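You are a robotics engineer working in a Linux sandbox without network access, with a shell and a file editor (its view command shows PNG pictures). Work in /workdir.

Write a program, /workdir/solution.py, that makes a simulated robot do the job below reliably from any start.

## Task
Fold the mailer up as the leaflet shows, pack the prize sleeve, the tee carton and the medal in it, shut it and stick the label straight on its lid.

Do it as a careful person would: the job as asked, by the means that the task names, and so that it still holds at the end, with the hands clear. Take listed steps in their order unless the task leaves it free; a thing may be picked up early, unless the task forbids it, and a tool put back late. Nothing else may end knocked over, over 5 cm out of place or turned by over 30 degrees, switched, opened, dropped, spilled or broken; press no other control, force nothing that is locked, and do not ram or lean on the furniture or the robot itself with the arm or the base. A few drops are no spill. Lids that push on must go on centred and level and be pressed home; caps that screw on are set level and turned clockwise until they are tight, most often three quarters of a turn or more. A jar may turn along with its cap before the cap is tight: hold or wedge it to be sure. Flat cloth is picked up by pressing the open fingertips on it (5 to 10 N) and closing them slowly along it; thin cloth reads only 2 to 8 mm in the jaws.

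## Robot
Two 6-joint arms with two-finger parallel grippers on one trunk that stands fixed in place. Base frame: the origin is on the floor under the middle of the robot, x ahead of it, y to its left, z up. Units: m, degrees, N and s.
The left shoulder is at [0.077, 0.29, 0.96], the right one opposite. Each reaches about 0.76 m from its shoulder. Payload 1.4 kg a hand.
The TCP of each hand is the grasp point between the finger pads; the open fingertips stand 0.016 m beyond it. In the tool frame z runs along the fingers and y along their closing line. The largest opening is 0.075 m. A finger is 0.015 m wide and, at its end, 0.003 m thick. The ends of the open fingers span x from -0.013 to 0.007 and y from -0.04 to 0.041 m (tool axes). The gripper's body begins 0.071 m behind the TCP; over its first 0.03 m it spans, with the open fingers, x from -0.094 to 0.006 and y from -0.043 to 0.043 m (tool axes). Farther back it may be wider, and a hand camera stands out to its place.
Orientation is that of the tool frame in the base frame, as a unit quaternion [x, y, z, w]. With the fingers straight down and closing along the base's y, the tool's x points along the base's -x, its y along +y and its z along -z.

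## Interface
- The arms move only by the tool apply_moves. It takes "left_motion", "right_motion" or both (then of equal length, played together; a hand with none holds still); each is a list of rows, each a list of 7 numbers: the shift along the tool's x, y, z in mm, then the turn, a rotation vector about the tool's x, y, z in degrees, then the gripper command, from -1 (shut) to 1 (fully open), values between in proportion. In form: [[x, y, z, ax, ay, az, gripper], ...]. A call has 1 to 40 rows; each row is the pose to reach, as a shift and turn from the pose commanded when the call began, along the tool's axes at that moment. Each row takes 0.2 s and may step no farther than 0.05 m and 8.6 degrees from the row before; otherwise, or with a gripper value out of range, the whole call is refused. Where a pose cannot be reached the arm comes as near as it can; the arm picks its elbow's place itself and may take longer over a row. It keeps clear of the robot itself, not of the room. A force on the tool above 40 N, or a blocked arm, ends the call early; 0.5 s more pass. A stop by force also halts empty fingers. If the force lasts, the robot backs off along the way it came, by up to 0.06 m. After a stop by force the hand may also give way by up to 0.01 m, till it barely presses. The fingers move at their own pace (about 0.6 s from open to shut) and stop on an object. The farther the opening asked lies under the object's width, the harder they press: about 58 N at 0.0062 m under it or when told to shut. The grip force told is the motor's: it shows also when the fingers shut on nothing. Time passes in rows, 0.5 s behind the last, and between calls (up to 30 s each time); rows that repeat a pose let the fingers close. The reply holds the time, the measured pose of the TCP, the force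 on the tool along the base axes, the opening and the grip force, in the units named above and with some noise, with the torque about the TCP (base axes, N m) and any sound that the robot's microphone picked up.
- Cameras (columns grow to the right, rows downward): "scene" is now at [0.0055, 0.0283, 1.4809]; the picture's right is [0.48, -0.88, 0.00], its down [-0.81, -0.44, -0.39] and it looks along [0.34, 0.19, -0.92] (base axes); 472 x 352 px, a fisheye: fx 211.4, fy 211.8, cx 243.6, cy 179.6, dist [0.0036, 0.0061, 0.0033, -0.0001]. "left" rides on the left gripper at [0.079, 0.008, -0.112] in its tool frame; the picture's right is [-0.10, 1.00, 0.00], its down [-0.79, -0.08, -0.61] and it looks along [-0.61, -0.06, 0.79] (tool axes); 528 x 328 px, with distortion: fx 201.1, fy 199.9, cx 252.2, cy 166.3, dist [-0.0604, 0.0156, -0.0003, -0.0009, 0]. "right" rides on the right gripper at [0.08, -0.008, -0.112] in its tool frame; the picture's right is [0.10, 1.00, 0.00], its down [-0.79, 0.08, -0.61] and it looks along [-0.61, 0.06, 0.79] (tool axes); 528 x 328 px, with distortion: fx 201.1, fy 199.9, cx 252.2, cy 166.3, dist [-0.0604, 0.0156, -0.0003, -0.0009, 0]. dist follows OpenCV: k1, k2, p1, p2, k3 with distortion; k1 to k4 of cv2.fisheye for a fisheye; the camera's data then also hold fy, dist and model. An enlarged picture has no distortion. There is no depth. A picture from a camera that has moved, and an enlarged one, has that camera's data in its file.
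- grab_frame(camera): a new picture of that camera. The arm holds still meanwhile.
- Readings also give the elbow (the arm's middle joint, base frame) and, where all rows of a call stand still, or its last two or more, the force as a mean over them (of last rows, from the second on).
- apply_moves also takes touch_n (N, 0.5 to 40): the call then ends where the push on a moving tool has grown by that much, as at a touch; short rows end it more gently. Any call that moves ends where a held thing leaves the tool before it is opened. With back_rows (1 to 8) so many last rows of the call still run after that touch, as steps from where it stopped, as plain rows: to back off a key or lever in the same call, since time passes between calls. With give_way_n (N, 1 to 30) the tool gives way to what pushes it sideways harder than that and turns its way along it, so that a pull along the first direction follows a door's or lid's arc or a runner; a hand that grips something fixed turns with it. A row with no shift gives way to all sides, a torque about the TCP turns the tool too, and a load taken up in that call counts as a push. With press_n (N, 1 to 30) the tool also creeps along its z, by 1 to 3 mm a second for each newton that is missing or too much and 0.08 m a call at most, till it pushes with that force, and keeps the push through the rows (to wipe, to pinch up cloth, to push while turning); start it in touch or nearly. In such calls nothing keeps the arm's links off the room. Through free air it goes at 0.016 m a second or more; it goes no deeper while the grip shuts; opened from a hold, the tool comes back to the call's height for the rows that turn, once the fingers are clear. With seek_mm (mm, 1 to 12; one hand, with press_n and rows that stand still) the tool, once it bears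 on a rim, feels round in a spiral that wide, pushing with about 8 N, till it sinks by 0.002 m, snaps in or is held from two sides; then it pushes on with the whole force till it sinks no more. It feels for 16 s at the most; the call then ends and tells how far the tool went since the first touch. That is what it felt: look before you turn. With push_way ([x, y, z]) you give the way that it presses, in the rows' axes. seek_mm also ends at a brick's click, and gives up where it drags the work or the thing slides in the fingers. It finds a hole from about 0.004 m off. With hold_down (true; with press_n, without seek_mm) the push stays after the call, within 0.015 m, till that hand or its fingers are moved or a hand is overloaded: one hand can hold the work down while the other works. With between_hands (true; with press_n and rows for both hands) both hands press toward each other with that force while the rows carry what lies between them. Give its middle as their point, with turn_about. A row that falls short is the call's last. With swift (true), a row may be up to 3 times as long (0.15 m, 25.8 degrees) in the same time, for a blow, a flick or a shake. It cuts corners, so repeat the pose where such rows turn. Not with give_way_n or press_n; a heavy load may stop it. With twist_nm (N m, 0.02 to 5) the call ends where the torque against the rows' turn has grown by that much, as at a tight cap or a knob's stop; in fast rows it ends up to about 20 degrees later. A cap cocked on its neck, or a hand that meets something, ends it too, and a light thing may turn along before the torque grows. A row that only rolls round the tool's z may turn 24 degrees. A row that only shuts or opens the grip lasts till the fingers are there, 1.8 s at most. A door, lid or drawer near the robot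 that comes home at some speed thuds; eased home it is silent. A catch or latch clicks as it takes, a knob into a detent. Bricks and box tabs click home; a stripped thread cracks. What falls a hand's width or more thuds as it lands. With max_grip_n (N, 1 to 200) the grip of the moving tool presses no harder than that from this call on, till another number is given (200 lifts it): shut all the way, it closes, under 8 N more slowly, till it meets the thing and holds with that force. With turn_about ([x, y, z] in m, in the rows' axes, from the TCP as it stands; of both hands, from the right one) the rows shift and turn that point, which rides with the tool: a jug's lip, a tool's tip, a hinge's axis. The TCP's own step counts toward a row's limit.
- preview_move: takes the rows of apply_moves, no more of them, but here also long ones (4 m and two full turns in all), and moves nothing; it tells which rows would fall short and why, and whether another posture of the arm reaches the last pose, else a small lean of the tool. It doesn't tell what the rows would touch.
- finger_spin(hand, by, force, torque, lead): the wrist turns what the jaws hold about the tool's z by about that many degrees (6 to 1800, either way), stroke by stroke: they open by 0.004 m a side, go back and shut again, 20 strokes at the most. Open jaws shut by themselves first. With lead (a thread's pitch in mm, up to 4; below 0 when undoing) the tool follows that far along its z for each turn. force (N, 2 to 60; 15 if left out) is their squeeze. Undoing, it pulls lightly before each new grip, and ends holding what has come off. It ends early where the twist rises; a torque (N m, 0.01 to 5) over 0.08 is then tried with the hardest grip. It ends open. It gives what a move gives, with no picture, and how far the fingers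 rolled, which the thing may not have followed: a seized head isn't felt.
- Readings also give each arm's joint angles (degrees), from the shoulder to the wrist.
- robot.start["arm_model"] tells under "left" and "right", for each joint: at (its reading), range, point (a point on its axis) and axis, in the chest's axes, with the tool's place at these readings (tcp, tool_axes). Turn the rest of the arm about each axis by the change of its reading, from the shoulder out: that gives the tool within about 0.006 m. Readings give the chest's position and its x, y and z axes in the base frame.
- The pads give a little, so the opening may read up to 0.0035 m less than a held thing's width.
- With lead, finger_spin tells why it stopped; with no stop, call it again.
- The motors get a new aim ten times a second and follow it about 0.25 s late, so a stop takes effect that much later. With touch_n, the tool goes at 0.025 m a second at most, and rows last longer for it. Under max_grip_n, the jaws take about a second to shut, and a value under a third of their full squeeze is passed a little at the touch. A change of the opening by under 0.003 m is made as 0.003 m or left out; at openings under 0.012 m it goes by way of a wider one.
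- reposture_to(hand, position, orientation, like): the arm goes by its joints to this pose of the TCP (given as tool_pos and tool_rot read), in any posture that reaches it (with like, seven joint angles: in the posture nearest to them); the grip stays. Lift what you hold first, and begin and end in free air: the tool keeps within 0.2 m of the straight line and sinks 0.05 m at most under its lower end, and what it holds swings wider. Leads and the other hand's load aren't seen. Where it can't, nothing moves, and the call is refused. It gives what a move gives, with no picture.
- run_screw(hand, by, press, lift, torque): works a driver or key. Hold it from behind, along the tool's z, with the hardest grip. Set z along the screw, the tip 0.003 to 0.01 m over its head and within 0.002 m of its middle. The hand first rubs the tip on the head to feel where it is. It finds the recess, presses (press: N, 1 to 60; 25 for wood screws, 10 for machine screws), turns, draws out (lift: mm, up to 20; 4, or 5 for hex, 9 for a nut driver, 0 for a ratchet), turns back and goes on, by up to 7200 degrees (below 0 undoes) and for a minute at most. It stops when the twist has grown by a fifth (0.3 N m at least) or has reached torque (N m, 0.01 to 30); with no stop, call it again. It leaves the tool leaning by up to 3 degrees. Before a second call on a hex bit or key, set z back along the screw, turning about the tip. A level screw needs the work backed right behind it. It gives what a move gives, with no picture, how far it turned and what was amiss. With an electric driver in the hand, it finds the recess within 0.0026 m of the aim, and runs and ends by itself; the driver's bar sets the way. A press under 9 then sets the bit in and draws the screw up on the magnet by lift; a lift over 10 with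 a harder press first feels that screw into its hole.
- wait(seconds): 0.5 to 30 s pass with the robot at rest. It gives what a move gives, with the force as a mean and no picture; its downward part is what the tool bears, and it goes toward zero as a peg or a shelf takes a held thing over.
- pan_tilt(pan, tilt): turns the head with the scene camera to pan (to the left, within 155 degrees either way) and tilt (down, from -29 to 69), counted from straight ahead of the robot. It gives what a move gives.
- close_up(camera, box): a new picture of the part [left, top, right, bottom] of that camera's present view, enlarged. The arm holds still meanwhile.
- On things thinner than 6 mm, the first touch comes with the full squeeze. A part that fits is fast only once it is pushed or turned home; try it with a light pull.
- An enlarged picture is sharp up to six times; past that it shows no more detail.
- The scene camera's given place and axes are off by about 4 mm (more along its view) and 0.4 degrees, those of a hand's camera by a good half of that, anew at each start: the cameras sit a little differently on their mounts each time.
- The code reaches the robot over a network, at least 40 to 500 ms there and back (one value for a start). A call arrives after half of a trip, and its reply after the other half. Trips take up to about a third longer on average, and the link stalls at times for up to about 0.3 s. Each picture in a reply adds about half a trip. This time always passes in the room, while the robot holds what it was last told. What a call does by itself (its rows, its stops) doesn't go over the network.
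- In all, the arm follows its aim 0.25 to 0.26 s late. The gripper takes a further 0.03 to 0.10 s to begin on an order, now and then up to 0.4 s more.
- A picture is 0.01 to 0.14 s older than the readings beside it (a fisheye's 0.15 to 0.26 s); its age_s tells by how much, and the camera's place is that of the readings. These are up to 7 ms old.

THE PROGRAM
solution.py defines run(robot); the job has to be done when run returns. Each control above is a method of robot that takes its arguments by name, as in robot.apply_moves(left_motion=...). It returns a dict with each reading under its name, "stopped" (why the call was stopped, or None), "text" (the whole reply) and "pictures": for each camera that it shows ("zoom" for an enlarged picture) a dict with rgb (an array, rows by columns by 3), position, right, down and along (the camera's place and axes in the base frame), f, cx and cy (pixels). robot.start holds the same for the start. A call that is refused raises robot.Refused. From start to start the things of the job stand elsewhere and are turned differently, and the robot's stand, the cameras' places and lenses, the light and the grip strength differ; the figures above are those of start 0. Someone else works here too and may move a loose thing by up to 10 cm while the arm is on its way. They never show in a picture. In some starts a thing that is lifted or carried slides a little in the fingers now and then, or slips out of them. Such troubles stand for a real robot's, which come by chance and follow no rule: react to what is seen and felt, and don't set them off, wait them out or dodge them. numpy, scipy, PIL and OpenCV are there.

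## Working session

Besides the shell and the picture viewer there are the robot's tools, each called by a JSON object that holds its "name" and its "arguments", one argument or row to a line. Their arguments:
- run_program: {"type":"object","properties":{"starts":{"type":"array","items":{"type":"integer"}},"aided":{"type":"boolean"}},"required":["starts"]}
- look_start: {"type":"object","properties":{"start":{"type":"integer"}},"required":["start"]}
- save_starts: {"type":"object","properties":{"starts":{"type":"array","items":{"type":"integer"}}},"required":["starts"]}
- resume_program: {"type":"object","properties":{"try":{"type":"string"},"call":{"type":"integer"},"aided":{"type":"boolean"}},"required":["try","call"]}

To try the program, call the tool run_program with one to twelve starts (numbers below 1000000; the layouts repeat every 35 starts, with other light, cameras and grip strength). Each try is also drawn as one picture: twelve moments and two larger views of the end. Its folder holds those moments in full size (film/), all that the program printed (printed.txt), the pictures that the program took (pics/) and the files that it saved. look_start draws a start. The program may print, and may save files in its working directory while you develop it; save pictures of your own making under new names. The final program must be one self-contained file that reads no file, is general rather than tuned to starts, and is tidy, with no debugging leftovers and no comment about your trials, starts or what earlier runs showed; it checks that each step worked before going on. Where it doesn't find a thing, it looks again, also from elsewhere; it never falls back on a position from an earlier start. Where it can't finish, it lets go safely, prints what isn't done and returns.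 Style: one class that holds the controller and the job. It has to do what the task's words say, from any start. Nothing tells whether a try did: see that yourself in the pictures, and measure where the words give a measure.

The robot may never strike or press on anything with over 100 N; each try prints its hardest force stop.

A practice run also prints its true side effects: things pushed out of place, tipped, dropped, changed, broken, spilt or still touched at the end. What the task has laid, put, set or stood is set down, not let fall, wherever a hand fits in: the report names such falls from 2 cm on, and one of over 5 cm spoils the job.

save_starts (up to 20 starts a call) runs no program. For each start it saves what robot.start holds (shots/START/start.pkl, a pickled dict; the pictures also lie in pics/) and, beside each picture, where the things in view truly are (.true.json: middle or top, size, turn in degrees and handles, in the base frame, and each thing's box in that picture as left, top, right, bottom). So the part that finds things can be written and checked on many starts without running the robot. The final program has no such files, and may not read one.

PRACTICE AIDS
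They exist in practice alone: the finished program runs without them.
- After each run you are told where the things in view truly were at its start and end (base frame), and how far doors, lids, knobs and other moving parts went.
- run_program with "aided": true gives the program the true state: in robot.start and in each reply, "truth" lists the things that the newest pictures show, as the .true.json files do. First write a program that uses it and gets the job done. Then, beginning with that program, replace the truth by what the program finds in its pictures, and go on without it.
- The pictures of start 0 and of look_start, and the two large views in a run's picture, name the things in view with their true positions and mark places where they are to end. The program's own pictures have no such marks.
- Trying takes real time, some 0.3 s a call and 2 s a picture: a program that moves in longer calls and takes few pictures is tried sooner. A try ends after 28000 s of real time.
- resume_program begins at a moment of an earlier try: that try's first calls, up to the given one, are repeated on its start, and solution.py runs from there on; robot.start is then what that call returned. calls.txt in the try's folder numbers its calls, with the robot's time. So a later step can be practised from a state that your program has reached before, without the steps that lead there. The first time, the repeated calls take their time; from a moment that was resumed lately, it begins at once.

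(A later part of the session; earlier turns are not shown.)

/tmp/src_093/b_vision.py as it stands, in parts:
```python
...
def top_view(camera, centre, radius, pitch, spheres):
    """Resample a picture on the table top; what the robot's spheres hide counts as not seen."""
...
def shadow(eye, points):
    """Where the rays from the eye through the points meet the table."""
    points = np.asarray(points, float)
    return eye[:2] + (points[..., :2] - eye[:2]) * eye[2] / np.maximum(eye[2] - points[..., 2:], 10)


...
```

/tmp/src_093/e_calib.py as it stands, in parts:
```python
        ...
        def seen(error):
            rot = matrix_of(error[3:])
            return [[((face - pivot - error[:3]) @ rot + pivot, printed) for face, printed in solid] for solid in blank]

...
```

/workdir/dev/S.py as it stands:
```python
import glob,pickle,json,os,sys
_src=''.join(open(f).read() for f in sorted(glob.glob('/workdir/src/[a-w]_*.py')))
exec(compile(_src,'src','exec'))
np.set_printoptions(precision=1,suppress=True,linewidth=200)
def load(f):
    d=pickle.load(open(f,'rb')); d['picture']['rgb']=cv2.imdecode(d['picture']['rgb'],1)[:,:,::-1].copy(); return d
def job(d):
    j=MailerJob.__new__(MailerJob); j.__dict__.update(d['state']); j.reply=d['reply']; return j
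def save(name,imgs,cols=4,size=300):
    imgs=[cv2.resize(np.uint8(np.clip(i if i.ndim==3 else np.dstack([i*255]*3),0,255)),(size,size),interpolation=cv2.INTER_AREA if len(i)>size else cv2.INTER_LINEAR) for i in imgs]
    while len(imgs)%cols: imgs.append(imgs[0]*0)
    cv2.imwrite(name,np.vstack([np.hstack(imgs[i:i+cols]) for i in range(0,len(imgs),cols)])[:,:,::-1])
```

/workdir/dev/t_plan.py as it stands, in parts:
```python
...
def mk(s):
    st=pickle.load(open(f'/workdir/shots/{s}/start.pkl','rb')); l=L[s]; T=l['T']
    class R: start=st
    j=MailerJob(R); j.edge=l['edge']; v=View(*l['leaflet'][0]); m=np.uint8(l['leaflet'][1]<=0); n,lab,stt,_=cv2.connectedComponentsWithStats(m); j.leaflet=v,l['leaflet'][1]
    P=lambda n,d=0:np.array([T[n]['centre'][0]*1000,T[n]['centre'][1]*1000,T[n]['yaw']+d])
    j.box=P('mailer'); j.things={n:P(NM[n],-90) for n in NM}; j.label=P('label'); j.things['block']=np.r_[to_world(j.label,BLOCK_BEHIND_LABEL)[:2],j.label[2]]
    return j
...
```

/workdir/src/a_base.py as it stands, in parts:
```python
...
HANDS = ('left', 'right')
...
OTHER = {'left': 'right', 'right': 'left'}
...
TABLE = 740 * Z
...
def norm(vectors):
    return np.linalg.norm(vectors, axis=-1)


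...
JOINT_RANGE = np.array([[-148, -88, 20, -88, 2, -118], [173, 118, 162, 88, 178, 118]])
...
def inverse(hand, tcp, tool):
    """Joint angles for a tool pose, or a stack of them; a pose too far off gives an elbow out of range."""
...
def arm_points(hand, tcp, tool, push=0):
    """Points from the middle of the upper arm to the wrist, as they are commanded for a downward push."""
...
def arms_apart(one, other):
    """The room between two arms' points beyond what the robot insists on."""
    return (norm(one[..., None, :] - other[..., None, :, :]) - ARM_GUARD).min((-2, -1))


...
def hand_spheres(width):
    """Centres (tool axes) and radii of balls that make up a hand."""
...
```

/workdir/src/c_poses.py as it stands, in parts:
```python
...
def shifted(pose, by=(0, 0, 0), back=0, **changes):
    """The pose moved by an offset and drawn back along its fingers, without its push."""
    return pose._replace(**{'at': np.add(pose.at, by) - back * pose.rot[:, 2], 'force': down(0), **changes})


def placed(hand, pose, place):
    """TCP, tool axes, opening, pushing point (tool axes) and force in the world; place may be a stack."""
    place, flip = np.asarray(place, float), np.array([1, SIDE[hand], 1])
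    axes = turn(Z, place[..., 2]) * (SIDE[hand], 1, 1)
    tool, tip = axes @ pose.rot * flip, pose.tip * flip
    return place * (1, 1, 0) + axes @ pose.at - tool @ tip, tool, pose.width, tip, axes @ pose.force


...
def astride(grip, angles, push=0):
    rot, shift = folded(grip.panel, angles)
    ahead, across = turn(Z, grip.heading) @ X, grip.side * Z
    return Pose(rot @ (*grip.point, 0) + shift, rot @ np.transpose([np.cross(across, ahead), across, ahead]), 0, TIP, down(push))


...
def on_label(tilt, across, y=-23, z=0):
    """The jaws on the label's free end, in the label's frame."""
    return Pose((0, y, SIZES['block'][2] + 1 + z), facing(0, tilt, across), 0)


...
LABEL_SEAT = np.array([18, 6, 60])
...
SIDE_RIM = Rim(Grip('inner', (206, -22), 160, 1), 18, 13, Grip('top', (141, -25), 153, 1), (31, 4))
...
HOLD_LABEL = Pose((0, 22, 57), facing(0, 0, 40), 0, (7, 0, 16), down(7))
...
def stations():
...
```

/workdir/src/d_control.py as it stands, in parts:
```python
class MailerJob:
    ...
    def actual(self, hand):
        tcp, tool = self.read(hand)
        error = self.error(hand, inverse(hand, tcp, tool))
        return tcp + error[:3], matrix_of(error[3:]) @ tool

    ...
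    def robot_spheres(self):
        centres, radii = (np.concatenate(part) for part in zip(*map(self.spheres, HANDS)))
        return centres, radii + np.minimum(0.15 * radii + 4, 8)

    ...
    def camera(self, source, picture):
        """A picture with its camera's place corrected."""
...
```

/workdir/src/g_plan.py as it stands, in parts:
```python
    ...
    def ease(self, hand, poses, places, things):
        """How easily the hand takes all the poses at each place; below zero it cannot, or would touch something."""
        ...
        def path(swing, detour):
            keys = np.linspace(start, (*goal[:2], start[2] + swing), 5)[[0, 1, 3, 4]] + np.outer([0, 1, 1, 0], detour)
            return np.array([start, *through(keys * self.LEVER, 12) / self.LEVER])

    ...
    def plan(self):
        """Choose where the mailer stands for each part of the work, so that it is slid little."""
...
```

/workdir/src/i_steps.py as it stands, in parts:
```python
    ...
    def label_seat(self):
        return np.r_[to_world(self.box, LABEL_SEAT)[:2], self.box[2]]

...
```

```bash
cd /workdir && cat src/b_vision.py; awk '$1>=376&&$1<=392' runs/097_start89/moves.txt | sed 's/fold_side>//' | cut -c1-190;  awk '$1>=350&&$1<=354' runs/097_start73/moves.txt | sed 's/fold_side>//' | cut -c1-190
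```

```text
# ---------------------------------------------------------------- seeing

View = namedtuple('View', 'rgb seen eye corner pitch focal')  # a picture laid out on the table top


def project(camera, points):
    offset = (np.asarray(points) + TABLE) / 1000 - camera['position']
    x, y, z = (offset @ camera[axis] for axis in ('right', 'down', 'along'))
    k = camera.get('dist', np.zeros(5))
    if camera.get('model') == 'fisheye':
        radius = np.hypot(x, y) + 1e-9
        angle = np.arctan2(radius, z)
        scale = angle * np.polyval([*k[::-1], 1], angle ** 2) / radius
        x, y = x * scale, y * scale
    else:
        x, y = x / np.maximum(z, 1e-3), y / np.maximum(z, 1e-3)
        r2 = np.minimum(x * x + y * y, 4)
        scale = 1 + k[0] * r2 + k[1] * r2 ** 2 + np.clip(2 * (k[2] * y + k[3] * x), -0.1, 0.1)
        x, y = x * scale + k[3] * r2, y * scale + k[2] * r2
    return np.stack([camera['cx'] + camera['f'] * x, camera['cy'] + camera.get('fy', camera['f']) * y], -1)


def top_view(camera, centre, radius, pitch, spheres):
    """Resample a picture on the table top; what the robot's spheres hide counts as not seen."""
    count, eye = int(radius / pitch / 16 + 1) * 32, camera['position'] * 1000 - TABLE
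    corner = np.asarray(centre[:2]) - count * pitch / 2
    steps = (np.arange(count) + 0.5) * pitch
    grid = np.stack([*np.meshgrid(corner[0] + steps, corner[1] + steps), np.zeros((count, count))], -1)
    pixels = np.clip(project(camera, grid), -10, 5000).astype(np.float32)
    rgb = cv2.remap(camera['rgb'].astype(np.float32), pixels[..., 0], pixels[..., 1], cv2.INTER_LINEAR)
    inside = ((pixels > 1) & (pixels < np.array(camera['rgb'].shape[1::-1]) - 2)).all(-1)
    rays, (centres, radii) = grid[2::4, 2::4] - eye, spheres
    tangent = norm(centres - eye) ** 2 - radii ** 2
    hidden = (rays / norm(rays)[..., None] @ (centres - eye)[tangent > 0].T > np.sqrt(tangent[tangent > 0])).any(-1)
    return View(rgb, np.float32(inside & ~hidden.repeat(4, 0).repeat(4, 1)), eye, corner, pitch, camera['f'])


def shadow(eye, points):
    """Where the rays from the eye through the points meet the table."""
    points = np.asarray(points, float)
    return eye[:2] + (points[..., :2] - eye[:2]) * eye[2] / np.maximum(eye[2] - points[..., 2:], 10)


def shrink(image, factor):
    return cv2.resize(image, None, fx=1 / factor, fy=1 / factor, interpolation=cv2.INTER_AREA)


def disc(view, radius):
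    return cv2.getStructuringElement(cv2.MORPH_ELLIPSE, (round(radius / view.pitch) * 2 + 1,) * 2)


def colour_map(view, thing):
    """How much each pixel looks like the thing, from 0 to 1."""
    red, green, blue = np.moveaxis(cv2.GaussianBlur(view.rgb, (0, 0), 0.6), -1, 0) + 4

    def above(a, b, ratio, softness):
        return np.clip(np.log(a / b / ratio) / softness + 0.5, 0, 1)

    brown = (view.seen > 0) & (red > 1.15 * green) & (green > blue)
    table = [np.median(channel[brown]) if brown.any() else 100 for channel in (red, green, blue)]
    red, green, blue = red / table[0], green / table[1], blue / table[2]
    if thing == 'mailer':
        return above(green, red, 1.38, 0.45) * above(green, blue, 0.7, 0.1)
    if thing == 'table':
        return above(red, blue, 0.8, 0.1) * above(blue, red, 0.7, 0.1) * above(green, blue, 0.8, 0.1)
    if thing == 'sleeve':
        colour = above(blue, green, 1.6, 0.4) * above(red, green, 0.85, 0.1)
    elif thing == 'tee carton':
        colour = above(red, green, 1.3, 0.25) * above(red, blue, 1.3, 0.2)
    elif thing == 'medal':
        gold = above(green, blue, 1.45, 0.3) * above(green, red, 0.8, 0.1) * above(red, green, 0.85, 0.1)
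        case = above(blue, red, 1.5, 0.3) * above(blue, green, 1.18, 0.1) * above(green, red, 1.08, 0.1)
        colour = np.maximum(gold, case * cv2.dilate(gold, disc(view, 25)))
    else:
        bright = min(2.05 if thing == 'label' else 1.6, 220 / table[2])
        colour = above(blue, 1, bright, 0.3) * above(red, 1, 1.15, 0.1) * above(green, red, 0.95, 0.1)
    return cv2.morphologyEx(colour, cv2.MORPH_CLOSE, disc(view, 6))


def render(view, solids, coarse):
    """The share of each pixel, at a coarser pitch, that the solids' printed faces cover."""
    fine = 4
    canvas = np.zeros((len(view.seen) // coarse * fine,) * 2, np.uint8)
    for solid in sorted(solids, key=lambda faces: -norm(faces[0][0].mean(0) - view.eye)):
        for face, printed in solid:
            corners = (shadow(view.eye, face) - view.corner) * fine / coarse / view.pitch - 0.5
            if cv2.contourArea(corners.astype(np.float32), oriented=True) > 0:
                cv2.fillPoly(canvas, [np.round(corners * 16).astype(np.int32)], 255 * printed, shift=4)
    return shrink(canvas, fine) / np.float32(255)


def missing(view, name, place, base=0):
    """Whether the view shows that a prize is not at this place."""
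    top = render(view, [thing_solids(name, place, base)[0][:1]], 1) * view.seen
    return np.sum(top * colour_map(view, name)) < 0.3 * np.sum(top)


def likely_folds(view, colour, place, expected, doubts):
    """The fold angles, those in doubt within their ranges, with which the mailer covers its colour best."""
    def best(trials, coarse):
        vote = shrink((2 * colour - 1) * view.seen, coarse) * (coarse * view.pitch) ** 2
        return max(trials, key=lambda trial: np.sum(vote * render(view, mailer_solids(place, trial), coarse))
                   - sum(min(abs(trial[name] - expected[name]), 40) for name in doubts) * 2)

    def angles(name, step):
        return [expected[name], *np.linspace(*doubts[name], int(np.ptp(doubts[name]) / step) + 2)]

    folds = best([dict(expected, **dict(zip(doubts, trial))) for trial in product(*(angles(name, 24) for name in doubts))], 4)
    for name in doubts:
        folds = best([dict(folds, **{name: angle}) for angle in angles(name, 4)], 2)
    return folds


def search(view, colour, solids_at, near, yaws, coarse):
    """The place, among these yaws and all shifts in view, at which a shape covers its colour best."""
    vote = shrink((colour - 0.25) * view.seen, coarse)
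    half, found = len(vote) // 2, []
    for yaw in yaws:
        score = cv2.matchTemplate(np.pad(vote, half), render(view, solids_at((*near[:2], yaw)), coarse), cv2.TM_CCORR)
        _, best, _, shift = cv2.minMaxLoc(score)
        found.append((best, *(near[:2] + (np.array(shift) - half) * coarse * view.pitch), yaw))
    return np.array(max(found)[1:])


def sample(view, image, points):
    pixels = np.float32((points[..., :2] - view.corner) / view.pitch - 0.5)
    return map_coordinates(image, [pixels[..., 1], pixels[..., 0]], order=1)


def fit(view, colour, solids_for, guess, spread, reaches=(12, 7, 4, 2.5), start=None):
    """Refine a shape's parameters by the colour's edges, looked for ever nearer to the shape's own.

    Gives the parameters, their covariance, and the share of the shape's edges in view that were found.
    """
    def corners(parameters):
        return shadow(view.eye, np.vstack([face for solid in solids_for(parameters) for face, printed in solid if printed]))

    guess, prior = np.array(guess, float), np.diag(np.r_[spread, 0.7] ** -2)  # the last is the edges' common inset
    values = guess.copy() if start is None else np.array(start, float)
    ends = np.cumsum([0] + [len(face) for solid in solids_for(values) for face, printed in solid if printed])
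    following = np.concatenate([np.roll(np.arange(a, b), -1) for a, b in zip(ends, ends[1:])])
    for reach in reaches:
        now, shape = corners(values), render(view, solids_for(values), 1)
        sides = now[following] - now
        counts = np.minimum(norm(sides) // 4, 80).astype(int)
        edge = np.repeat(np.arange(len(now)), counts)
        along = np.concatenate([(np.arange(n) + 1) / (n + 1) for n in counts])[:, None]
        points, normals = now[edge] + sides[edge] * along, sides[edge, ::-1] * (1, -1) / norm(sides[edge])[:, None]
        shown = (sample(view, shape, points - normals * view.pitch) - sample(view, shape, points + normals * view.pitch) > 0.7) \
            & (sample(view, view.seen, points - 4 * normals) * sample(view, view.seen, points + 4 * normals) > 0.99)
        if shown.sum() < 12:
            return guess, np.linalg.inv(prior)[:-1, :-1], 0.0
        edge, along, points, normals = edge[shown], along[shown], points[shown], normals[shown]
        blur = 0.4 + 0.4 * (norm(points - view.eye[:2]) ** 2 / view.eye[2] + view.eye[2]) / view.focal
        offsets = (reach + 3 * blur[:, None]) * np.linspace(-1, 1, 61)

        def profile(shift):
            return sample(view, colour * view.seen, points[:, None] + (offsets + shift)[..., None] * normals[:, None])

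        inside = profile(-0.5 - blur[:, None])
        drop = inside - profile(0.5 + blur[:, None])
        strength = drop * (inside > 0.65) * (1 - 0.6 * np.linspace(-1, 1, 61) ** 2)
        best = np.arange(len(points)), strength.argmax(1)
        peak = np.maximum(drop - 0.6 * drop[best][:, None], 0) * (abs(offsets - offsets[best][:, None]) < 1 + 2 * blur[:, None])
        found, measured = strength[best] > 0.25, (peak * offsets).sum(1) / (peak.sum(1) + 1e-9)
        moves = np.array([corners(values + step) - now for step in 0.01 * np.eye(len(values))]) * 100
        slopes = np.vstack([((moves[:, edge] * (1 - along) + moves[:, following[edge]] * along) * normals).sum(-1), blur])
        change = np.zeros(len(slopes))
        for _ in range(6):
            weights = found / (1 + ((measured - change @ slopes) / (blur + reach / 5)) ** 2) / (1.5 * blur) ** 2
            covariance = np.linalg.inv(slopes * weights @ slopes.T + prior)
            change = covariance @ (slopes * weights @ measured - prior @ np.r_[values - guess, 0])
        values += change[:-1]
    return values, covariance[:-1, :-1], np.mean(found & (abs(measured - change @ slopes) < 1 + blur))


376 crease_side>release>park>travel l tip [ 43.7 -52.   37.4] lag [4.1 1.3 0.1] w 2.7 F [-0. -1. 14.] r tip [ 449.7 -211.9  218.8] lag [ 1.1  1.  -1.2] w 74.9 F [0. 0. 0.]
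378 roll_side>approach>travel l tip [ 50.4 -52.3  37.4] lag [4.1 1.3 0.1] w 2.7 F [-1. -1. 12.] r tip [187.8  -5.2  71.4] lag [-1.2 -0.4 -1. ] w 8.4 F [ 1. -0.  0.]
380 roll_side>move l tip [ 50.4 -52.3  37.4] lag [4.1 1.3 0.1] w 2.7 F [ 0. -0. 13.] r tip [101.3  -5.   50.8] lag [-0.7 -4.  -3.9] w 30.0 F [ 1. -2. -1.]
381 roll_side>move l tip [ 47.7 -51.3  39.1] lag [ 5.4 -1.   1.7] w 2.7 F [ 1. -1. -0.] r tip [69.3 -4.7 48.6] lag [-0.7  1.9  4.8] w 35.3 F [-0.  1.  0.]
382 roll_side>move l tip [ 47.8 -50.9  39.1] lag [ 5.7 -0.9  1.7] w 2.7 F [-1. -1.  0.] r tip [68.7 -3.5 48.9] lag [0.3 2.6 5.2] w 35.3 F [0. 0. 1.]
383 roll_side>move l tip [ 48.  -50.9  39. ] lag [ 5.7 -0.7  1.6] w 2.7 F [0. 0. 0.] r tip [68.7 -3.  49.2] lag [0.8 2.7 5.4] w 35.3 F [0. 0. 1.]
384 roll_side>move l tip [ 51.3 -51.1  37.1] lag [ 5.2  2.4 -0.2] w 2.7 F [-1.  1. 11.] r tip [69.3 -3.2 47.1] lag [0.6 2.2 3.4] w 35.0 F [-1. -4.  7.]
385 roll_side>move l tip [ 51.1 -51.4  37.1] lag [ 4.9  2.  -0.2] w 2.7 F [-0.  0. 12.] r tip [67.5 -9.6  7.8] lag [-5.4  1.8 -5. ] w 33.4 F [-2. -1.  1.]
386 roll_side>move l tip [ 48.  -50.8  39.2] lag [ 5.8 -0.7  1.8] w 2.7 F [ 0. -0. -0.] r tip [67.4 -4.7 10. ] lag [-4.  12.8 -3.8] w 22.0 F [0. 2. 0.]
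387 roll_side>move l tip [ 48.6 -51.1  38.9] lag [ 5.4 -0.2  1.5] w 2.7 F [-1. -0.  0.] r tip [72.2 -5.1 10.9] lag [-3.8  8.  -3. ] w 10.6 F [ 1.  2. -0.]
388 roll_side>move l tip [ 52.  -51.1  36.9] lag [ 5.1  3.  -0.3] w 2.7 F [ 1. -2. 11.] r tip [73.5 -4.6 11.5] lag [-3.2  6.7 -2.3] w 9.9 F [0. 2. 1.]
389 latch_side>clamp>move l tip [ 51.5 -51.5  36.8] lag [ 4.7  2.4 -0.5] w 2.7 F [ 1. -1. 11.] r tip [73.3 -4.7 11.7] lag [-3.2  5.9 -2.2] w 8.7 F [ 0.  2. -0.]
390 latch_side>move l tip [ 51.9 -50.9  36.8] lag [ 5.3  2.8 -0.4] w 2.7 F [-0.  0. 14.] r tip [73.7 -7.5 10.5] lag [-5.8  8.6 -4.8] w 11.4 F [-2. -2.  5.]
391 latch_side>move l tip [ 51.7 -51.4  36.7] lag [ 4.8  2.6 -0.5] w 2.7 F [ 1. -1. 11.] r tip [76.6 -3.1 12.3] lag [-1.4  3.2 -1.7] w 15.6 F [ 1.  3. -1.]
392 latch_side>move l tip [ 51.7 -51.5  36.6] lag [ 4.7  2.6 -0.6] w 2.7 F [ 0.  0. 13.] r tip [79.7 -8.4 85.4] lag [-0.4  0.3 -0.6] w 50.5 F [-0. -1. -1.]
350 crease_side>lift>clamp>move l tip [ 43.5 -51.5  35.4] lag [-7.5  1.6 -1.9] w 2.6 F [ 2. -0. 11.] r tip [136.1 -27.9  28.4] lag [-3.  -3.2 -2.4] w 2.3 F [-1. -1.  1.]
351 crease_side>bend>move l tip [ 43.7 -51.4  35.4] lag [-7.5  1.8 -1.9] w 2.6 F [ 1.  0. 12.] r tip [125.6 -27.7  45. ] lag [-2.7 -1.5  2.8] w 2.2 F [-1. -4.  3.]
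352 crease_side>bend>move l tip [ 47.6 -49.1  35.5] lag [-5.3  5.8 -1.8] w 2.6 F [ 3.  3. 10.] r tip [130.6 -26.1  14.1] lag [-1.   7.8  4.7] w 2.3 F [-3. -3.  3.]
353 crease_side>bend>move l tip [ 47.4 -49.6  35.5] lag [-5.7  5.6 -1.7] w 2.6 F [ 1.  2. 12.] r tip [121.8 -24.7  43.3] lag [0.1 1.9 1.6] w 2.2 F [ 1.  0. -0.]
354 crease_side>release>draw_off l tip [ 47.3 -49.7  35.5] lag [-5.8  5.5 -1.8] w 2.6 F [ 1.  2. 12.] r tip [112.4 -61.6 119.2] lag [-2.5 -2.5  2.3] w 30.2 F [ 1. -0. -2.]
```

```bash
cd /workdir && cat > /tmp/a4.py <<'EOF'
import sys; sys.path.insert(0,'/workdir/dev')
from S import *
ims=[]
for r in ('097_start95','097_start80','097_start89','084_start68'):
    for f in sorted(glob.glob(f'/workdir/runs/{r}/p_*.pkl'))[-30:]:
        d=pickle.load(open(f,'rb'))
        if d['stack'].startswith('lay_label>measure') and d['state']['asked'][3].get('slope'):
            ims.append(load(f)['picture']['rgb']); print(f,d['state']['asked'])
save('/tmp/v.png',ims,4,300)
EOF
python3 /tmp/a4.py
```

```text
/workdir/runs/097_start95/p_0510.pkl ('label', array([402.8,  59.4, -72.1]), 'scene', {'base': 125, 'slope': 33})
/workdir/runs/097_start80/p_0545.pkl ('label', array([437. ,  14.6, -83.4]), 'scene', {'base': 125, 'slope': 33})
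/workdir/runs/097_start89/p_0528.pkl ('label', array([428.2,  13.4, -84.1]), 'scene', {'base': 125, 'slope': 33})
/workdir/runs/084_start68/p_0504.pkl ('label', array([395.1,  52.2, -72.3]), 'scene', {'base': 125, 'slope': 53})
```

View /tmp/v.png

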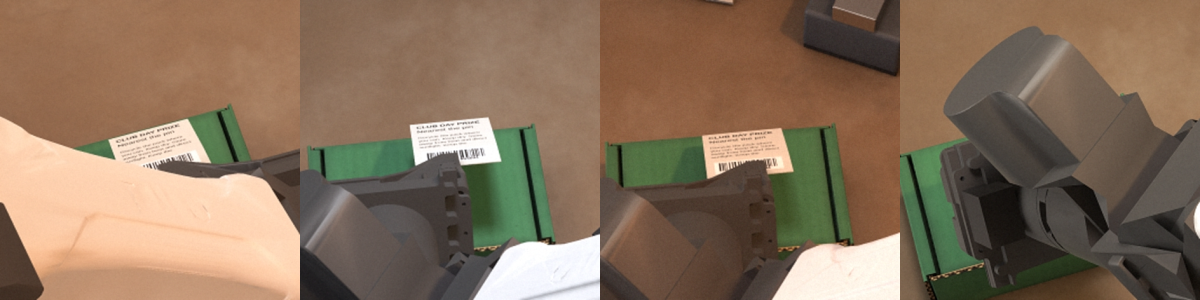

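```bash
cd /workdir && grep -h "measure label" runs/097_start8*/log.txt | tail -12 | cut -c1-100; cat > /tmp/a5.py <<'EOF'
import sys; sys.path.insert(0,'/workdir/dev')
from t_plan import *
ims=[]
for f in ('097_start95/p_0510','097_start80/p_0545','097_start89/p_0528'):
    d=load(f'/workdir/runs/{f}.pkl'); j=job(d); cam=j.camera('scene',d['picture']); near=j.asked[1]
    c=shadow(cam['position']*1000-TABLE,[(*near[:2],110)])[0]
    v=top_view(cam,c,110,1,j.robot_spheres()); ims.append(np.rot90((v.rgb*(0.5+0.5*v.seen[...,None]))[::-1]))
save('/tmp/v.png',ims,3,330)
P={}
for s in range(35):
    j=mk(s)
    if s in (1,2,3,5,8,10,19,20,22,23,25,26,31,33):
        j.plan(); j.box=j.stations['lid']; j.things={'block':j.things['block']}; P[s]=j.stations; o=[]
        for tilt in (60,50,40,30):
            e=[]
            for across in (0,15,-15,30,-30):
                poses = [on_label(tilt, across), on_label(tilt, across, -70, 20), on_label(tilt, across, -15, 60)]
                e.append((round(j.ease('right', poses, j.label, {'shut box': j.box})[0]), round(j.ease('right', poses[::2], j.label_seat(), j.things)[0]), round(j.ease('right', [on_label(62,across,0,60)], j.label_seat(), j.things)[0]),across))
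            o.append(max(e,key=lambda e:min(*e[:3],7)-abs(e[3]-5)/10))
        print(s,j.label.astype(int),j.box,o)
EOF
python3 /tmp/a5.py
```

```text
[17 14s] measure label scene [ 603.  -294.8  -64. ] err [-7.   5.2 -0. ]
[538 1527s] measure label scene None 
[539 1527s] measure label scene [ 602.9 -294.8  -64. ] err [-7.1  5.2  0. ]
[545 1551s] measure label scene [440.3  12.9 -83.7] err [ 1.3  3.9 -0.7]
[555 1583s] measure label scene [433.8  10.  -83.3] err [-5.2  4.  -0.3]
[17 12s] measure label scene [ 591.1  -70.7 -112. ] err [-6.9  6.3 -0. ]
[521 1229s] measure label scene None 
[522 1229s] measure label scene [ 591.1  -70.7 -112. ] err [-6.9  6.3 -0. ]
[528 1248s] measure label scene [422.7  16.7 -83.2] err [-7.3  6.7 -0.2]
[538 1275s] measure label scene [422.9  15.7 -83.4] err [-9.1  6.7  0.6]
1 [ 596 -368 -115] [390.   0. -90.] [(9, 9, 9, 0), (9, 9, 9, 0), (9, 9, 9, 0), (9, 9, 9, 0)]
2 [ 505 -273 -113] [405.  40. -78.] [(9, 9, 9, 0), (9, 9, 9, 0), (9, 9, 9, 0), (9, 9, 9, 0)]
3 [ 401 -306  -83] [405.  40. -78.] [(-9, 9, 9, -15), (-4, 9, 9, -30), (2, 9, 9, -30), (5, 9, 9, 15)]
5 [ 519 -357  -74] [405.  20. -84.] [(4, 9, 9, 0), (6, 9, 9, 0), (9, 9, 9, -15), (9, 9, 9, -15)]
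8 [ 538 -246  -61] [405.  20. -84.] [(8, 9, 9, 0), (7, 9, 9, 0), (9, 9, 9, -15), (9, 9, 9, -15)]
10 [ 610 -300  -64] [405.  20. -84.] [(8, 9, 9, 0), (9, 9, 9, -15), (9, 9, 9, -15), (7, 9, 9, -15)]
19 [ 598  -77 -112] [390.  20. -84.] [(9, 9, 9, 0), (9, 9, 9, 0), (9, 9, 9, 0), (9, 9, 9, 15)]
20 [ 379 -257  -89] [375.  60. -72.] [(3, 4, 9, -30), (9, 9, 9, -30), (9, 9, 9, -30), (9, 9, 9, -15)]
22 [601 -40 -97] [390.  20. -84.] [(9, 9, 9, 0), (9, 9, 9, 0), (9, 9, 9, 0), (9, 9, 9, 0)]
23 [ 653 -235 -118] [405.  20. -84.] [(9, 9, 9, 0), (9, 9, 9, 0), (9, 9, 9, 0), (9, 9, 9, 0)]
25 [ 469 -234 -119] [375.  60. -72.] [(9, 7, 9, 0), (9, 9, 9, 0), (9, 9, 9, 0), (9, 9, 9, 0)]
26 [595 -72 -79] [390.  20. -84.] [(7, 9, 9, 0), (9, 9, 9, 0), (9, 9, 9, 0), (9, 9, 9, 0)]
31 [ 460 -349 -119] [405.  20. -84.] [(7, 9, 9, 0), (9, 9, 9, 0), (9, 9, 9, 0), (9, 9, 9, 0)]
33 [ 413 -256  -67] [375.  60. -72.] [(-10, 4, 9, -15), (-7, 9, 9, 15), (-3, 9, 9, 15), (4, 9, 9, 0)]
```

View /tmp/v.png

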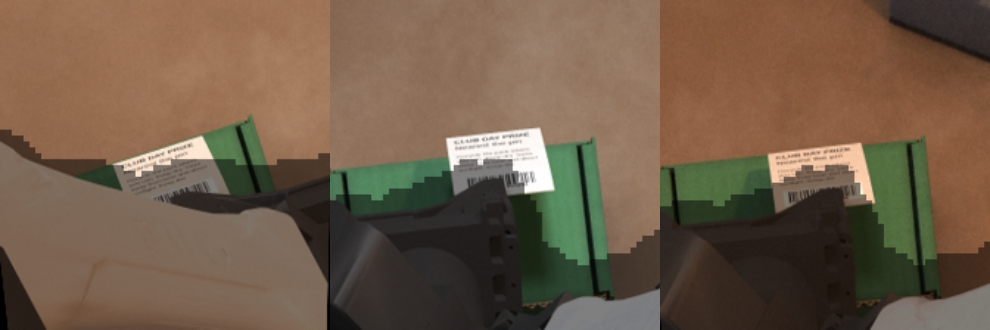

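```bash
cd /workdir && cat > /tmp/a6.py <<'EOF'
import sys; sys.path.insert(0,'/workdir/dev')
from t_plan import *
for s,box in ((3,(392,57,-79)),(33,(384,67,-72)),(20,(385,65,-72)),(5,(415,30,-84))):
    j=mk(s); j.box=np.array(box,float); j.things={'block':j.things['block']}; print(s)
    for tilt in (70,60,50,40,33):
        e=[]
        for across in range(-60,76,15):
            poses = [on_label(tilt, across), on_label(tilt, across, -58, 12), on_label(tilt, across, -15, 60)]
            e.append('%d:%d/%d'%(across,round(j.ease('right', poses, j.label, {'shut box': j.box})[0]), round(j.ease('right', poses, j.label_seat(), j.things)[0])))
        print('  ',tilt,*e)
# forearm and camera
for r in ('73','80','89','95'):
  for f in sorted(glob.glob(f'/workdir/runs/097_start{r}/p_*.pkl')):
    d=pickle.load(open(f,'rb'))
    if d['stack'].startswith('fold_side>crease_side>lift>approach'):
        j=job(d); hand=min(HANDS,key=lambda h:norm(j.aim[h][4])); t,R=j.actual(OTHER[hand]); cam=t+R@(84,0,-118); o=[]
        for k in ((8,110),(6,104),(4,100)):
            W=placed(hand,astride(SIDE_RIM.grip,k),j.box); P=arm_points(hand,*W[:2]); D=norm(P-cam); o.append((round(D.min()),int(D.argmin())))
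        print(r,hand,o)
EOF
python3 /tmp/a6.py
```

```text
3
   70 -60:8/-89 -45:4/-37 -30:-11/-2 -15:-31/-4 0:-45/-4 15:-36/-3 30:-13/-1 45:-40/-8 60:-22/-14 75:-15/-15
   60 -60:9/-85 -45:8/-28 -30:-7/5 -15:-9/5 0:-15/7 15:-14/8 30:-10/9 45:-36/9 60:-40/1 75:-14/-5
   50 -60:9/-83 -45:9/-27 -30:-2/9 -15:-13/9 0:-10/9 15:-14/9 30:-9/9 45:-31/9 60:-55/9 75:-28/6
   40 -60:9/-83 -45:9/-32 -30:4/9 -15:-4/9 0:-8/9 15:-4/9 30:-7/9 45:-25/9 60:-56/9 75:-40/9
   33 -60:9/-85 -45:9/-36 -30:9/6 -15:2/9 0:0/9 15:3/9 30:-5/9 45:-21/9 60:-49/9 75:-48/9
33
   70 -60:9/-77 -45:-6/-13 -30:-21/-6 -15:-35/-6 0:-35/-4 15:-12/-2 30:-13/1 45:-53/-7 60:-13/-10 75:-17/-8
   60 -60:9/-70 -45:0/-15 -30:-11/1 -15:-10/4 0:-12/6 15:-13/8 30:-17/9 45:-57/9 60:-31/6 75:-16/3
   50 -60:9/-68 -45:4/-10 -30:-7/9 -15:-14/9 0:-14/9 15:-6/9 30:-16/9 45:-47/9 60:-45/9 75:-25/9
   40 -60:9/-69 -45:9/-16 -30:-1/9 -15:-6/9 0:-5/9 15:-1/9 30:-14/9 45:-39/9 60:-58/9 75:-37/9
   33 -60:9/-71 -45:9/-22 -30:5/9 -15:1/9 0:2/9 15:0/9 30:-12/9 45:-34/9 60:-58/9 75:-45/9
20
   70 -60:5/-76 -45:3/-12 -30:-3/-6 -15:-10/-6 0:-36/-4 15:-59/-2 30:-53/1 45:-13/-8 60:-49/-10 75:-9/-8
   60 -60:9/-69 -45:9/-13 -30:4/1 -15:-8/4 0:-14/6 15:-19/9 30:-18/9 45:-9/9 60:-41/6 75:-24/4
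   50 -60:9/-67 -45:9/-9 -30:9/9 -15:-2/9 0:-14/9 15:-14/9 30:-13/9 45:-9/9 60:-34/9 75:-39/9
   40 -60:9/-68 -45:9/-15 -30:9/9 -15:4/9 0:-6/9 15:-11/9 30:-10/9 45:-1/9 60:-27/9 75:-52/9
   33 -60:9/-70 -45:9/-21 -30:9/9 -15:9/9 0:1/9 15:-4/9 30:-3/9 45:1/9 60:-23/9 75:-60/9
5
   70 -60:7/-89 -45:-2/-39 -30:-7/7 -15:-7/2 0:4/0 15:3/1 30:-13/3 45:-58/-9 60:-19/-15 75:-65/-10
   60 -60:9/-85 -45:9/-30 -30:8/9 -15:4/9 0:7/9 15:-3/9 30:-18/9 45:-56/9 60:-32/0 75:-62/-7
   50 -60:9/-83 -45:9/-28 -30:9/9 -15:9/9 0:7/9 15:-6/9 30:-19/9 45:-47/9 60:-46/9 75:-62/4
   40 -60:9/-83 -45:9/-32 -30:9/9 -15:9/9 0:5/9 15:-6/9 30:-18/9 45:-40/9 60:-58/9 75:-63/9
   33 -60:9/-84 -45:9/-37 -30:9/5 -15:9/9 0:5/9 15:-6/9 30:-17/9 45:-36/9 60:-58/9 75:-64/9
73 left [(252, 7), (277, 7), (295, 7)]
73 right [(255, 7), (280, 7), (299, 7)]
80 left [(251, 7), (276, 7), (295, 7)]
80 right [(257, 7), (282, 7), (300, 7)]
89 left [(257, 7), (282, 7), (301, 7)]
89 right [(255, 7), (280, 7), (299, 7)]
95 left [(254, 7), (279, 7), (298, 7)]
95 right [(255, 7), (280, 7), (299, 7)]
```

```bash
cd /workdir && cat > /tmp/a6.py <<'EOF'
import sys; sys.path.insert(0,'/workdir/dev')
from t_plan import *
for s,box in ((3,(392,57,-79)),(33,(384,67,-72)),(20,(385,65,-72))):
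    j=mk(s); j.box=np.array(box,float); j.things={'block':j.things['block']}; print(s)
    for tilt in (50,40,33):
        e=[]
        for across in (-30,-22,-15,0,15):
            poses = [on_label(tilt, across), on_label(tilt, across, -55, 3), on_label(tilt, across, -15, 60)]
            q=inverse('right',*placed('right',poses[0],j.label)[:2]); m=np.minimum(q-JOINT_RANGE[0],JOINT_RANGE[1]-q)
            e.append('%d:'%across+'/'.join('%.0f'%j.ease('right', [p], j.label, {'shut box': j.box})[0] for p in poses)+'(j%d)'%(m.argmin()+1))
        print('  ',tilt,*e)
presser = shifted(HOLD_LABEL, (8-LABEL_SEAT[0]) * X); t,R=placed('left',presser,j.box)[:2]; c,r=hand_spheres(0); A=t+c@R.T
for tilt in (60,50,40):
    o=[]
    for across in (-30,-22,-15,0,15):
        W=placed('right',on_label(tilt,across),j.label_seat()); B=W[0]+c@W[1].T
        o.append((round((norm(A[:,None]-B)-r[:,None]-r).min()),round(arms_apart(arm_points('left',t,R,7),arm_points('right',*W[:2])))))
    print(tilt,o)
EOF
python3 /tmp/a6.py
```

```text
3
   50 -30:4/-2/8(j3) -22:-1/-8/3(j3) -15:-5/-12/-0(j3) 0:-10/-17/-3(j3) 15:-8/-14/-1(j3)
   40 -30:9/4/9(j3) -22:6/-1/9(j3) -15:2/-4/9(j3) 0:-1/-8/7(j3) 15:1/-5/9(j3)
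   33 -30:9/9/9(j3) -22:9/5/9(j3) -15:9/2/9(j3) 0:6/-1/9(j3) 15:8/2/9(j3)
33
   50 -30:1/-6/4(j3) -22:-3/-11/1(j3) -15:-6/-13/-1(j3) 0:-7/-13/-1(j3) 15:-1/-6/5(j3)
   40 -30:7/-0/9(j3) -22:3/-4/9(j3) -15:1/-6/8(j3) 0:2/-5/9(j3) 15:4/-1/5(j6)
   33 -30:9/5/9(j3) -22:9/2/9(j3) -15:8/1/9(j3) 0:8/2/9(j3) 15:4/0/5(j6)
20
   50 -30:9/9/9(j3) -22:8/5/9(j3) -15:2/-2/7(j3) 0:-9/-14/-2(j3) 15:-14/-21/-7(j3)
   40 -30:9/9/9(j3) -22:9/9/9(j3) -15:9/4/9(j3) 0:-1/-6/7(j3) 15:-5/-12/4(j3)
   33 -30:9/9/9(j3) -22:9/9/9(j3) -15:9/9/9(j3) 0:6/0/9(j3) 15:2/-4/9(j3)
60 [(16, 57), (18, 64), (19, 71), (22, 88), (23, 109)]
50 [(16, 36), (17, 42), (18, 48), (21, 66), (22, 88)]
40 [(3, 9), (5, 19), (8, 24), (17, 42), (22, 66)]
```

```bash
cd /workdir && for s in 73 80 89 95; do a=$(grep -m1 "STEP 8" runs/097_start$s/log.txt | sed -E 's/\[([0-9]+).*/\1/'); b=$(grep -m1 "STEP 10" runs/097_start$s/log.txt | sed -E 's/\[([0-9]+).*/\1/'); echo == $s; W=230 dev/lg 097_start$s $a $b | grep -E "watch" | grep -E "o=" | sed -E 's/Lfe=.*//; s/watch \[[^]]*\]//'; done
```

```text
== 73
295  m0.95 err [-3.8 1.3 -0.2] F=88 B=77 L=-4 Lo=33 Lt=50 Li=11 
301  m0.91 err [-3.6 1.2 0.3] F=88 B=89 Lo=32 Lt=50 Li=11 
315  m0.94 err [-3.4 1.2 -0.3] F=91 B=92 L=-4(-0) Lo=88 Lt=85(82) Li=95 
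323  m0.95 err [-3.3 0.7 -0.5] tilt 2 F=89 B=91 Lo=88 Lt=85(82) Li=95 
334  m0.94 err [-4. 0.6 0.3] F=89 B=91 Lo=88 Lt=85(82) Li=95 Ri=5 
345  m0.95 err [-4.4 0.5 0.3] F=89 B=91 Lo=88 Lt=85(82) Li=95 Ri=12 
357  m0.74 err [-4. 1.1 -0.1] tilt 1 F=89 B=89 Lo=88 Ro=35 Lt=85(82) Rt=53 Li=95 Ri=10 
372  m0.95 err [-3.3 0.6 0.3] F=89 B=91 Lo=89 Ro=89 Lt=85(82) Rt=85 Li=95 Ri=95 
== 80
327  m0.94 err [-3.4 4.2 0. ] F=87 B=76 Lo=27 Lt=52(56) Li=13(9) 
333  m0.90 err [-4.8 2.9 -0.6] F=88 B=89 Lo=25 Lt=53 Li=13 
349  m0.97 err [-3.2 4. -0.3] F=91 B=91 Lo=88 Lt=85(82) Li=95 
357  m0.92 err [-2.4 3.7 -1. ] tilt 1 F=88 B=91 Lo=88 Lt=85(82) Li=95 
368  m0.92 err [-3. 3.6 -1. ] F=89 B=90 Lo=88 Lt=85(82) Li=95 Ri=6 
380  m0.92 err [-2.9 3.5 -0.9] F=89 B=91 Lo=88 Lt=85(82) Rt=5 Li=95 Ri=12 
391  m0.72 err [-2.7 2.3 -0.6] F=89 B=88 Lo=88 Ro=27 Lt=85(82) Rt=55 Li=95 Ri=14 
405  m0.95 err [-2.7 4.2 -0.8] F=89 B=90 Lo=88 Ro=89 Lt=85 Rt=85 Li=95 Ri=95 
== 89
295  m0.91 err [-8.6 6.1 -0.1] F=87 B=76 L=-4 T=4 Lo=27 Lt=54 Li=13 
301  m0.84 err [-8.8 6.6 -0. ] F=88 B=89 Lo=26 Lt=55 Li=14 
315  m0.88 err [-7.6 5.8 0. ] F=90 B=91 Lo=88 Lt=70 Li=95 
323  m0.93 err [-8.4 6.7 0.3] tilt 1 F=88 B=91 Lo=88 Lt=70 Li=95(98) 
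324  m0.93 err [-8.4 6.7 0.4] tilt 1 F=88 B=90 Lo=88 Lt=69 Li=95(98) 
347  m0.89 err [-8. 6.6 0.2] F=88 B=90 Lo=87 Lt=85 Li=95 
355  m0.90 err [-7.9 5.2 -0.7] tilt 1 F=87 B=89 Lo=87 Lt=85(93) Li=95(86) 
366  m0.90 err [-8.1 6.2 -0.7] tilt 1 F=87 B=89 Lo=87 Lt=85(93) Li=95(86) Ri=5 
377  m0.60 err [-6.5 -0.7 0.1] tilt 1 F=87 B=87 L=4(-1) T=-5 Lo=87 Ro=35 Lt=85(93) Rt=50 Li=95(86) Ri=13 
396  m0.94 err [-7.7 6.8 0.4] F=89 B=90 Lo=88 Ro=88 Lt=85(93) Rt=85 Li=95(86) Ri=95 
== 95
291  m0.95 err [ 0.8 -0.9 0. ] F=86 B=77 Lo=29 Lt=50 Li=11 
297  m0.93 err [-0.1 -1.1 0.2] F=86 B=89 Lo=28 Lt=50 Li=11 
314  m0.94 err [-0.1 -1. 0.1] F=91 B=91 Lo=89 Lt=85(89) Li=95(91) 
322  m0.86 err [ 0.7 -1.3 0.5] tilt 2 F=88(90) B=91 Lo=89 Lt=85(89) Li=95(91) 
335  m0.94 err [ 0.5 -1.1 0.4] F=88 B=90 Lo=89 Lt=85(89) Li=95(91) Ri=5 
346  m0.93 err [ 0.5 -1.2 0.5] F=88 B=90 Lo=89 Lt=85(89) Li=95(91) Ri=10 
357  m0.72 err [-0.3 -0.1 0.9] tilt 1 F=88 B=89 Lo=89 Ro=41 Lt=85(89) Rt=50 Li=95(91) Ri=10 
371  m0.94 err [-0.1 -0.9 0.5] F=89 B=90 Lo=89 Ro=87 Lt=85(89) Rt=77 Li=95(91) Ri=94 
```

```bash
cd /workdir && cat > /tmp/a7.py <<'EOF'
import sys; sys.path.insert(0,'/workdir/dev')
from S import *
for r in ('73','80','89','95'):
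  for f in sorted(glob.glob(f'/workdir/runs/097_start{r}/p_*.pkl')):
    d=pickle.load(open(f,'rb'))
    if d['stack'].startswith(('fold_side>watch','fold_side>roll')):
        T=d['truth']; print(r,f[-8:-4],[[T.get(f'mailer {h} {n}',{}).get('now') for n in ('outer wall','wall top','inner wall')] for h in HANDS])
EOF
python3 /tmp/a7.py | grep -v "None, None, None\], \[None, None, None"; python3 dev/show.py runs/097_start89/p_0377.pkl runs/097_start95/p_0357.pkl
```

```text
73 0271 [[None, None, None], [0.6, 0.8, 0.0]]
73 0295 [[32.1, 51.8, 9.8], [None, None, None]]
73 0301 [[None, None, None], [0.5, 0.8, 0.0]]
73 0303 [[None, 51.6, 9.8], [0.5, 0.8, 0.0]]
73 0323 [[89.6, 82.1, 97.1], [None, None, None]]
73 0357 [[89.5, 82.1, 97.1], [None, None, None]]
73 0359 [[89.5, 82.1, 97.1], [29.0, 52.1, 12.5]]
80 0303 [[None, None, None], [0.6, 1.2, 0.0]]
80 0327 [[26.3, 55.9, 8.7], [None, 1.2, 0.0]]
80 0333 [[None, None, None], [0.5, 1.1, 0.0]]
80 0335 [[None, 55.7, 8.7], [0.5, 1.1, 0.0]]
80 0357 [[89.6, 82.1, 97.1], [None, None, None]]
80 0391 [[89.5, 82.1, 97.1], [None, None, None]]
80 0393 [[89.5, 82.1, 97.1], [25.4, 54.1, 15.1]]
89 0260 [[None, None, None], [0.5, 0.7, -0.0]]
89 0295 [[None, 54.3, 13.0], [None, 0.7, -0.0]]
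89 0301 [[None, None, None], [0.5, 0.7, -0.0]]
89 0303 [[None, 54.2, 13.0], [0.5, 0.7, -0.0]]
89 0323 [[None, None, 98.1], [0.5, 0.7, None]]
89 0324 [[None, None, 98.1], [0.5, 0.7, None]]
89 0326 [[None, 81.1, None], [0.5, 0.7, None]]
89 0355 [[89.5, 93.1, 86.2], [None, None, None]]
89 0377 [[89.5, 93.1, 86.2], [None, None, None]]
89 0379 [[89.5, 93.1, 86.2], [30.4, 53.2, 9.0]]
95 0266 [[None, None, None], [0.4, -0.0, 0.3]]
95 0291 [[27.8, 51.6, 10.1], [None, None, None]]
95 0297 [[None, None, None], [0.5, -0.0, 0.3]]
95 0299 [[27.6, 51.5, 10.1], [0.5, -0.0, 0.3]]
95 0322 [[89.5, 88.7, 90.6], [None, None, None]]
95 0357 [[89.5, 88.7, 90.6], [None, None, None]]
95 0359 [[89.5, 88.7, 90.6], [30.9, 51.7, 12.2]]
```

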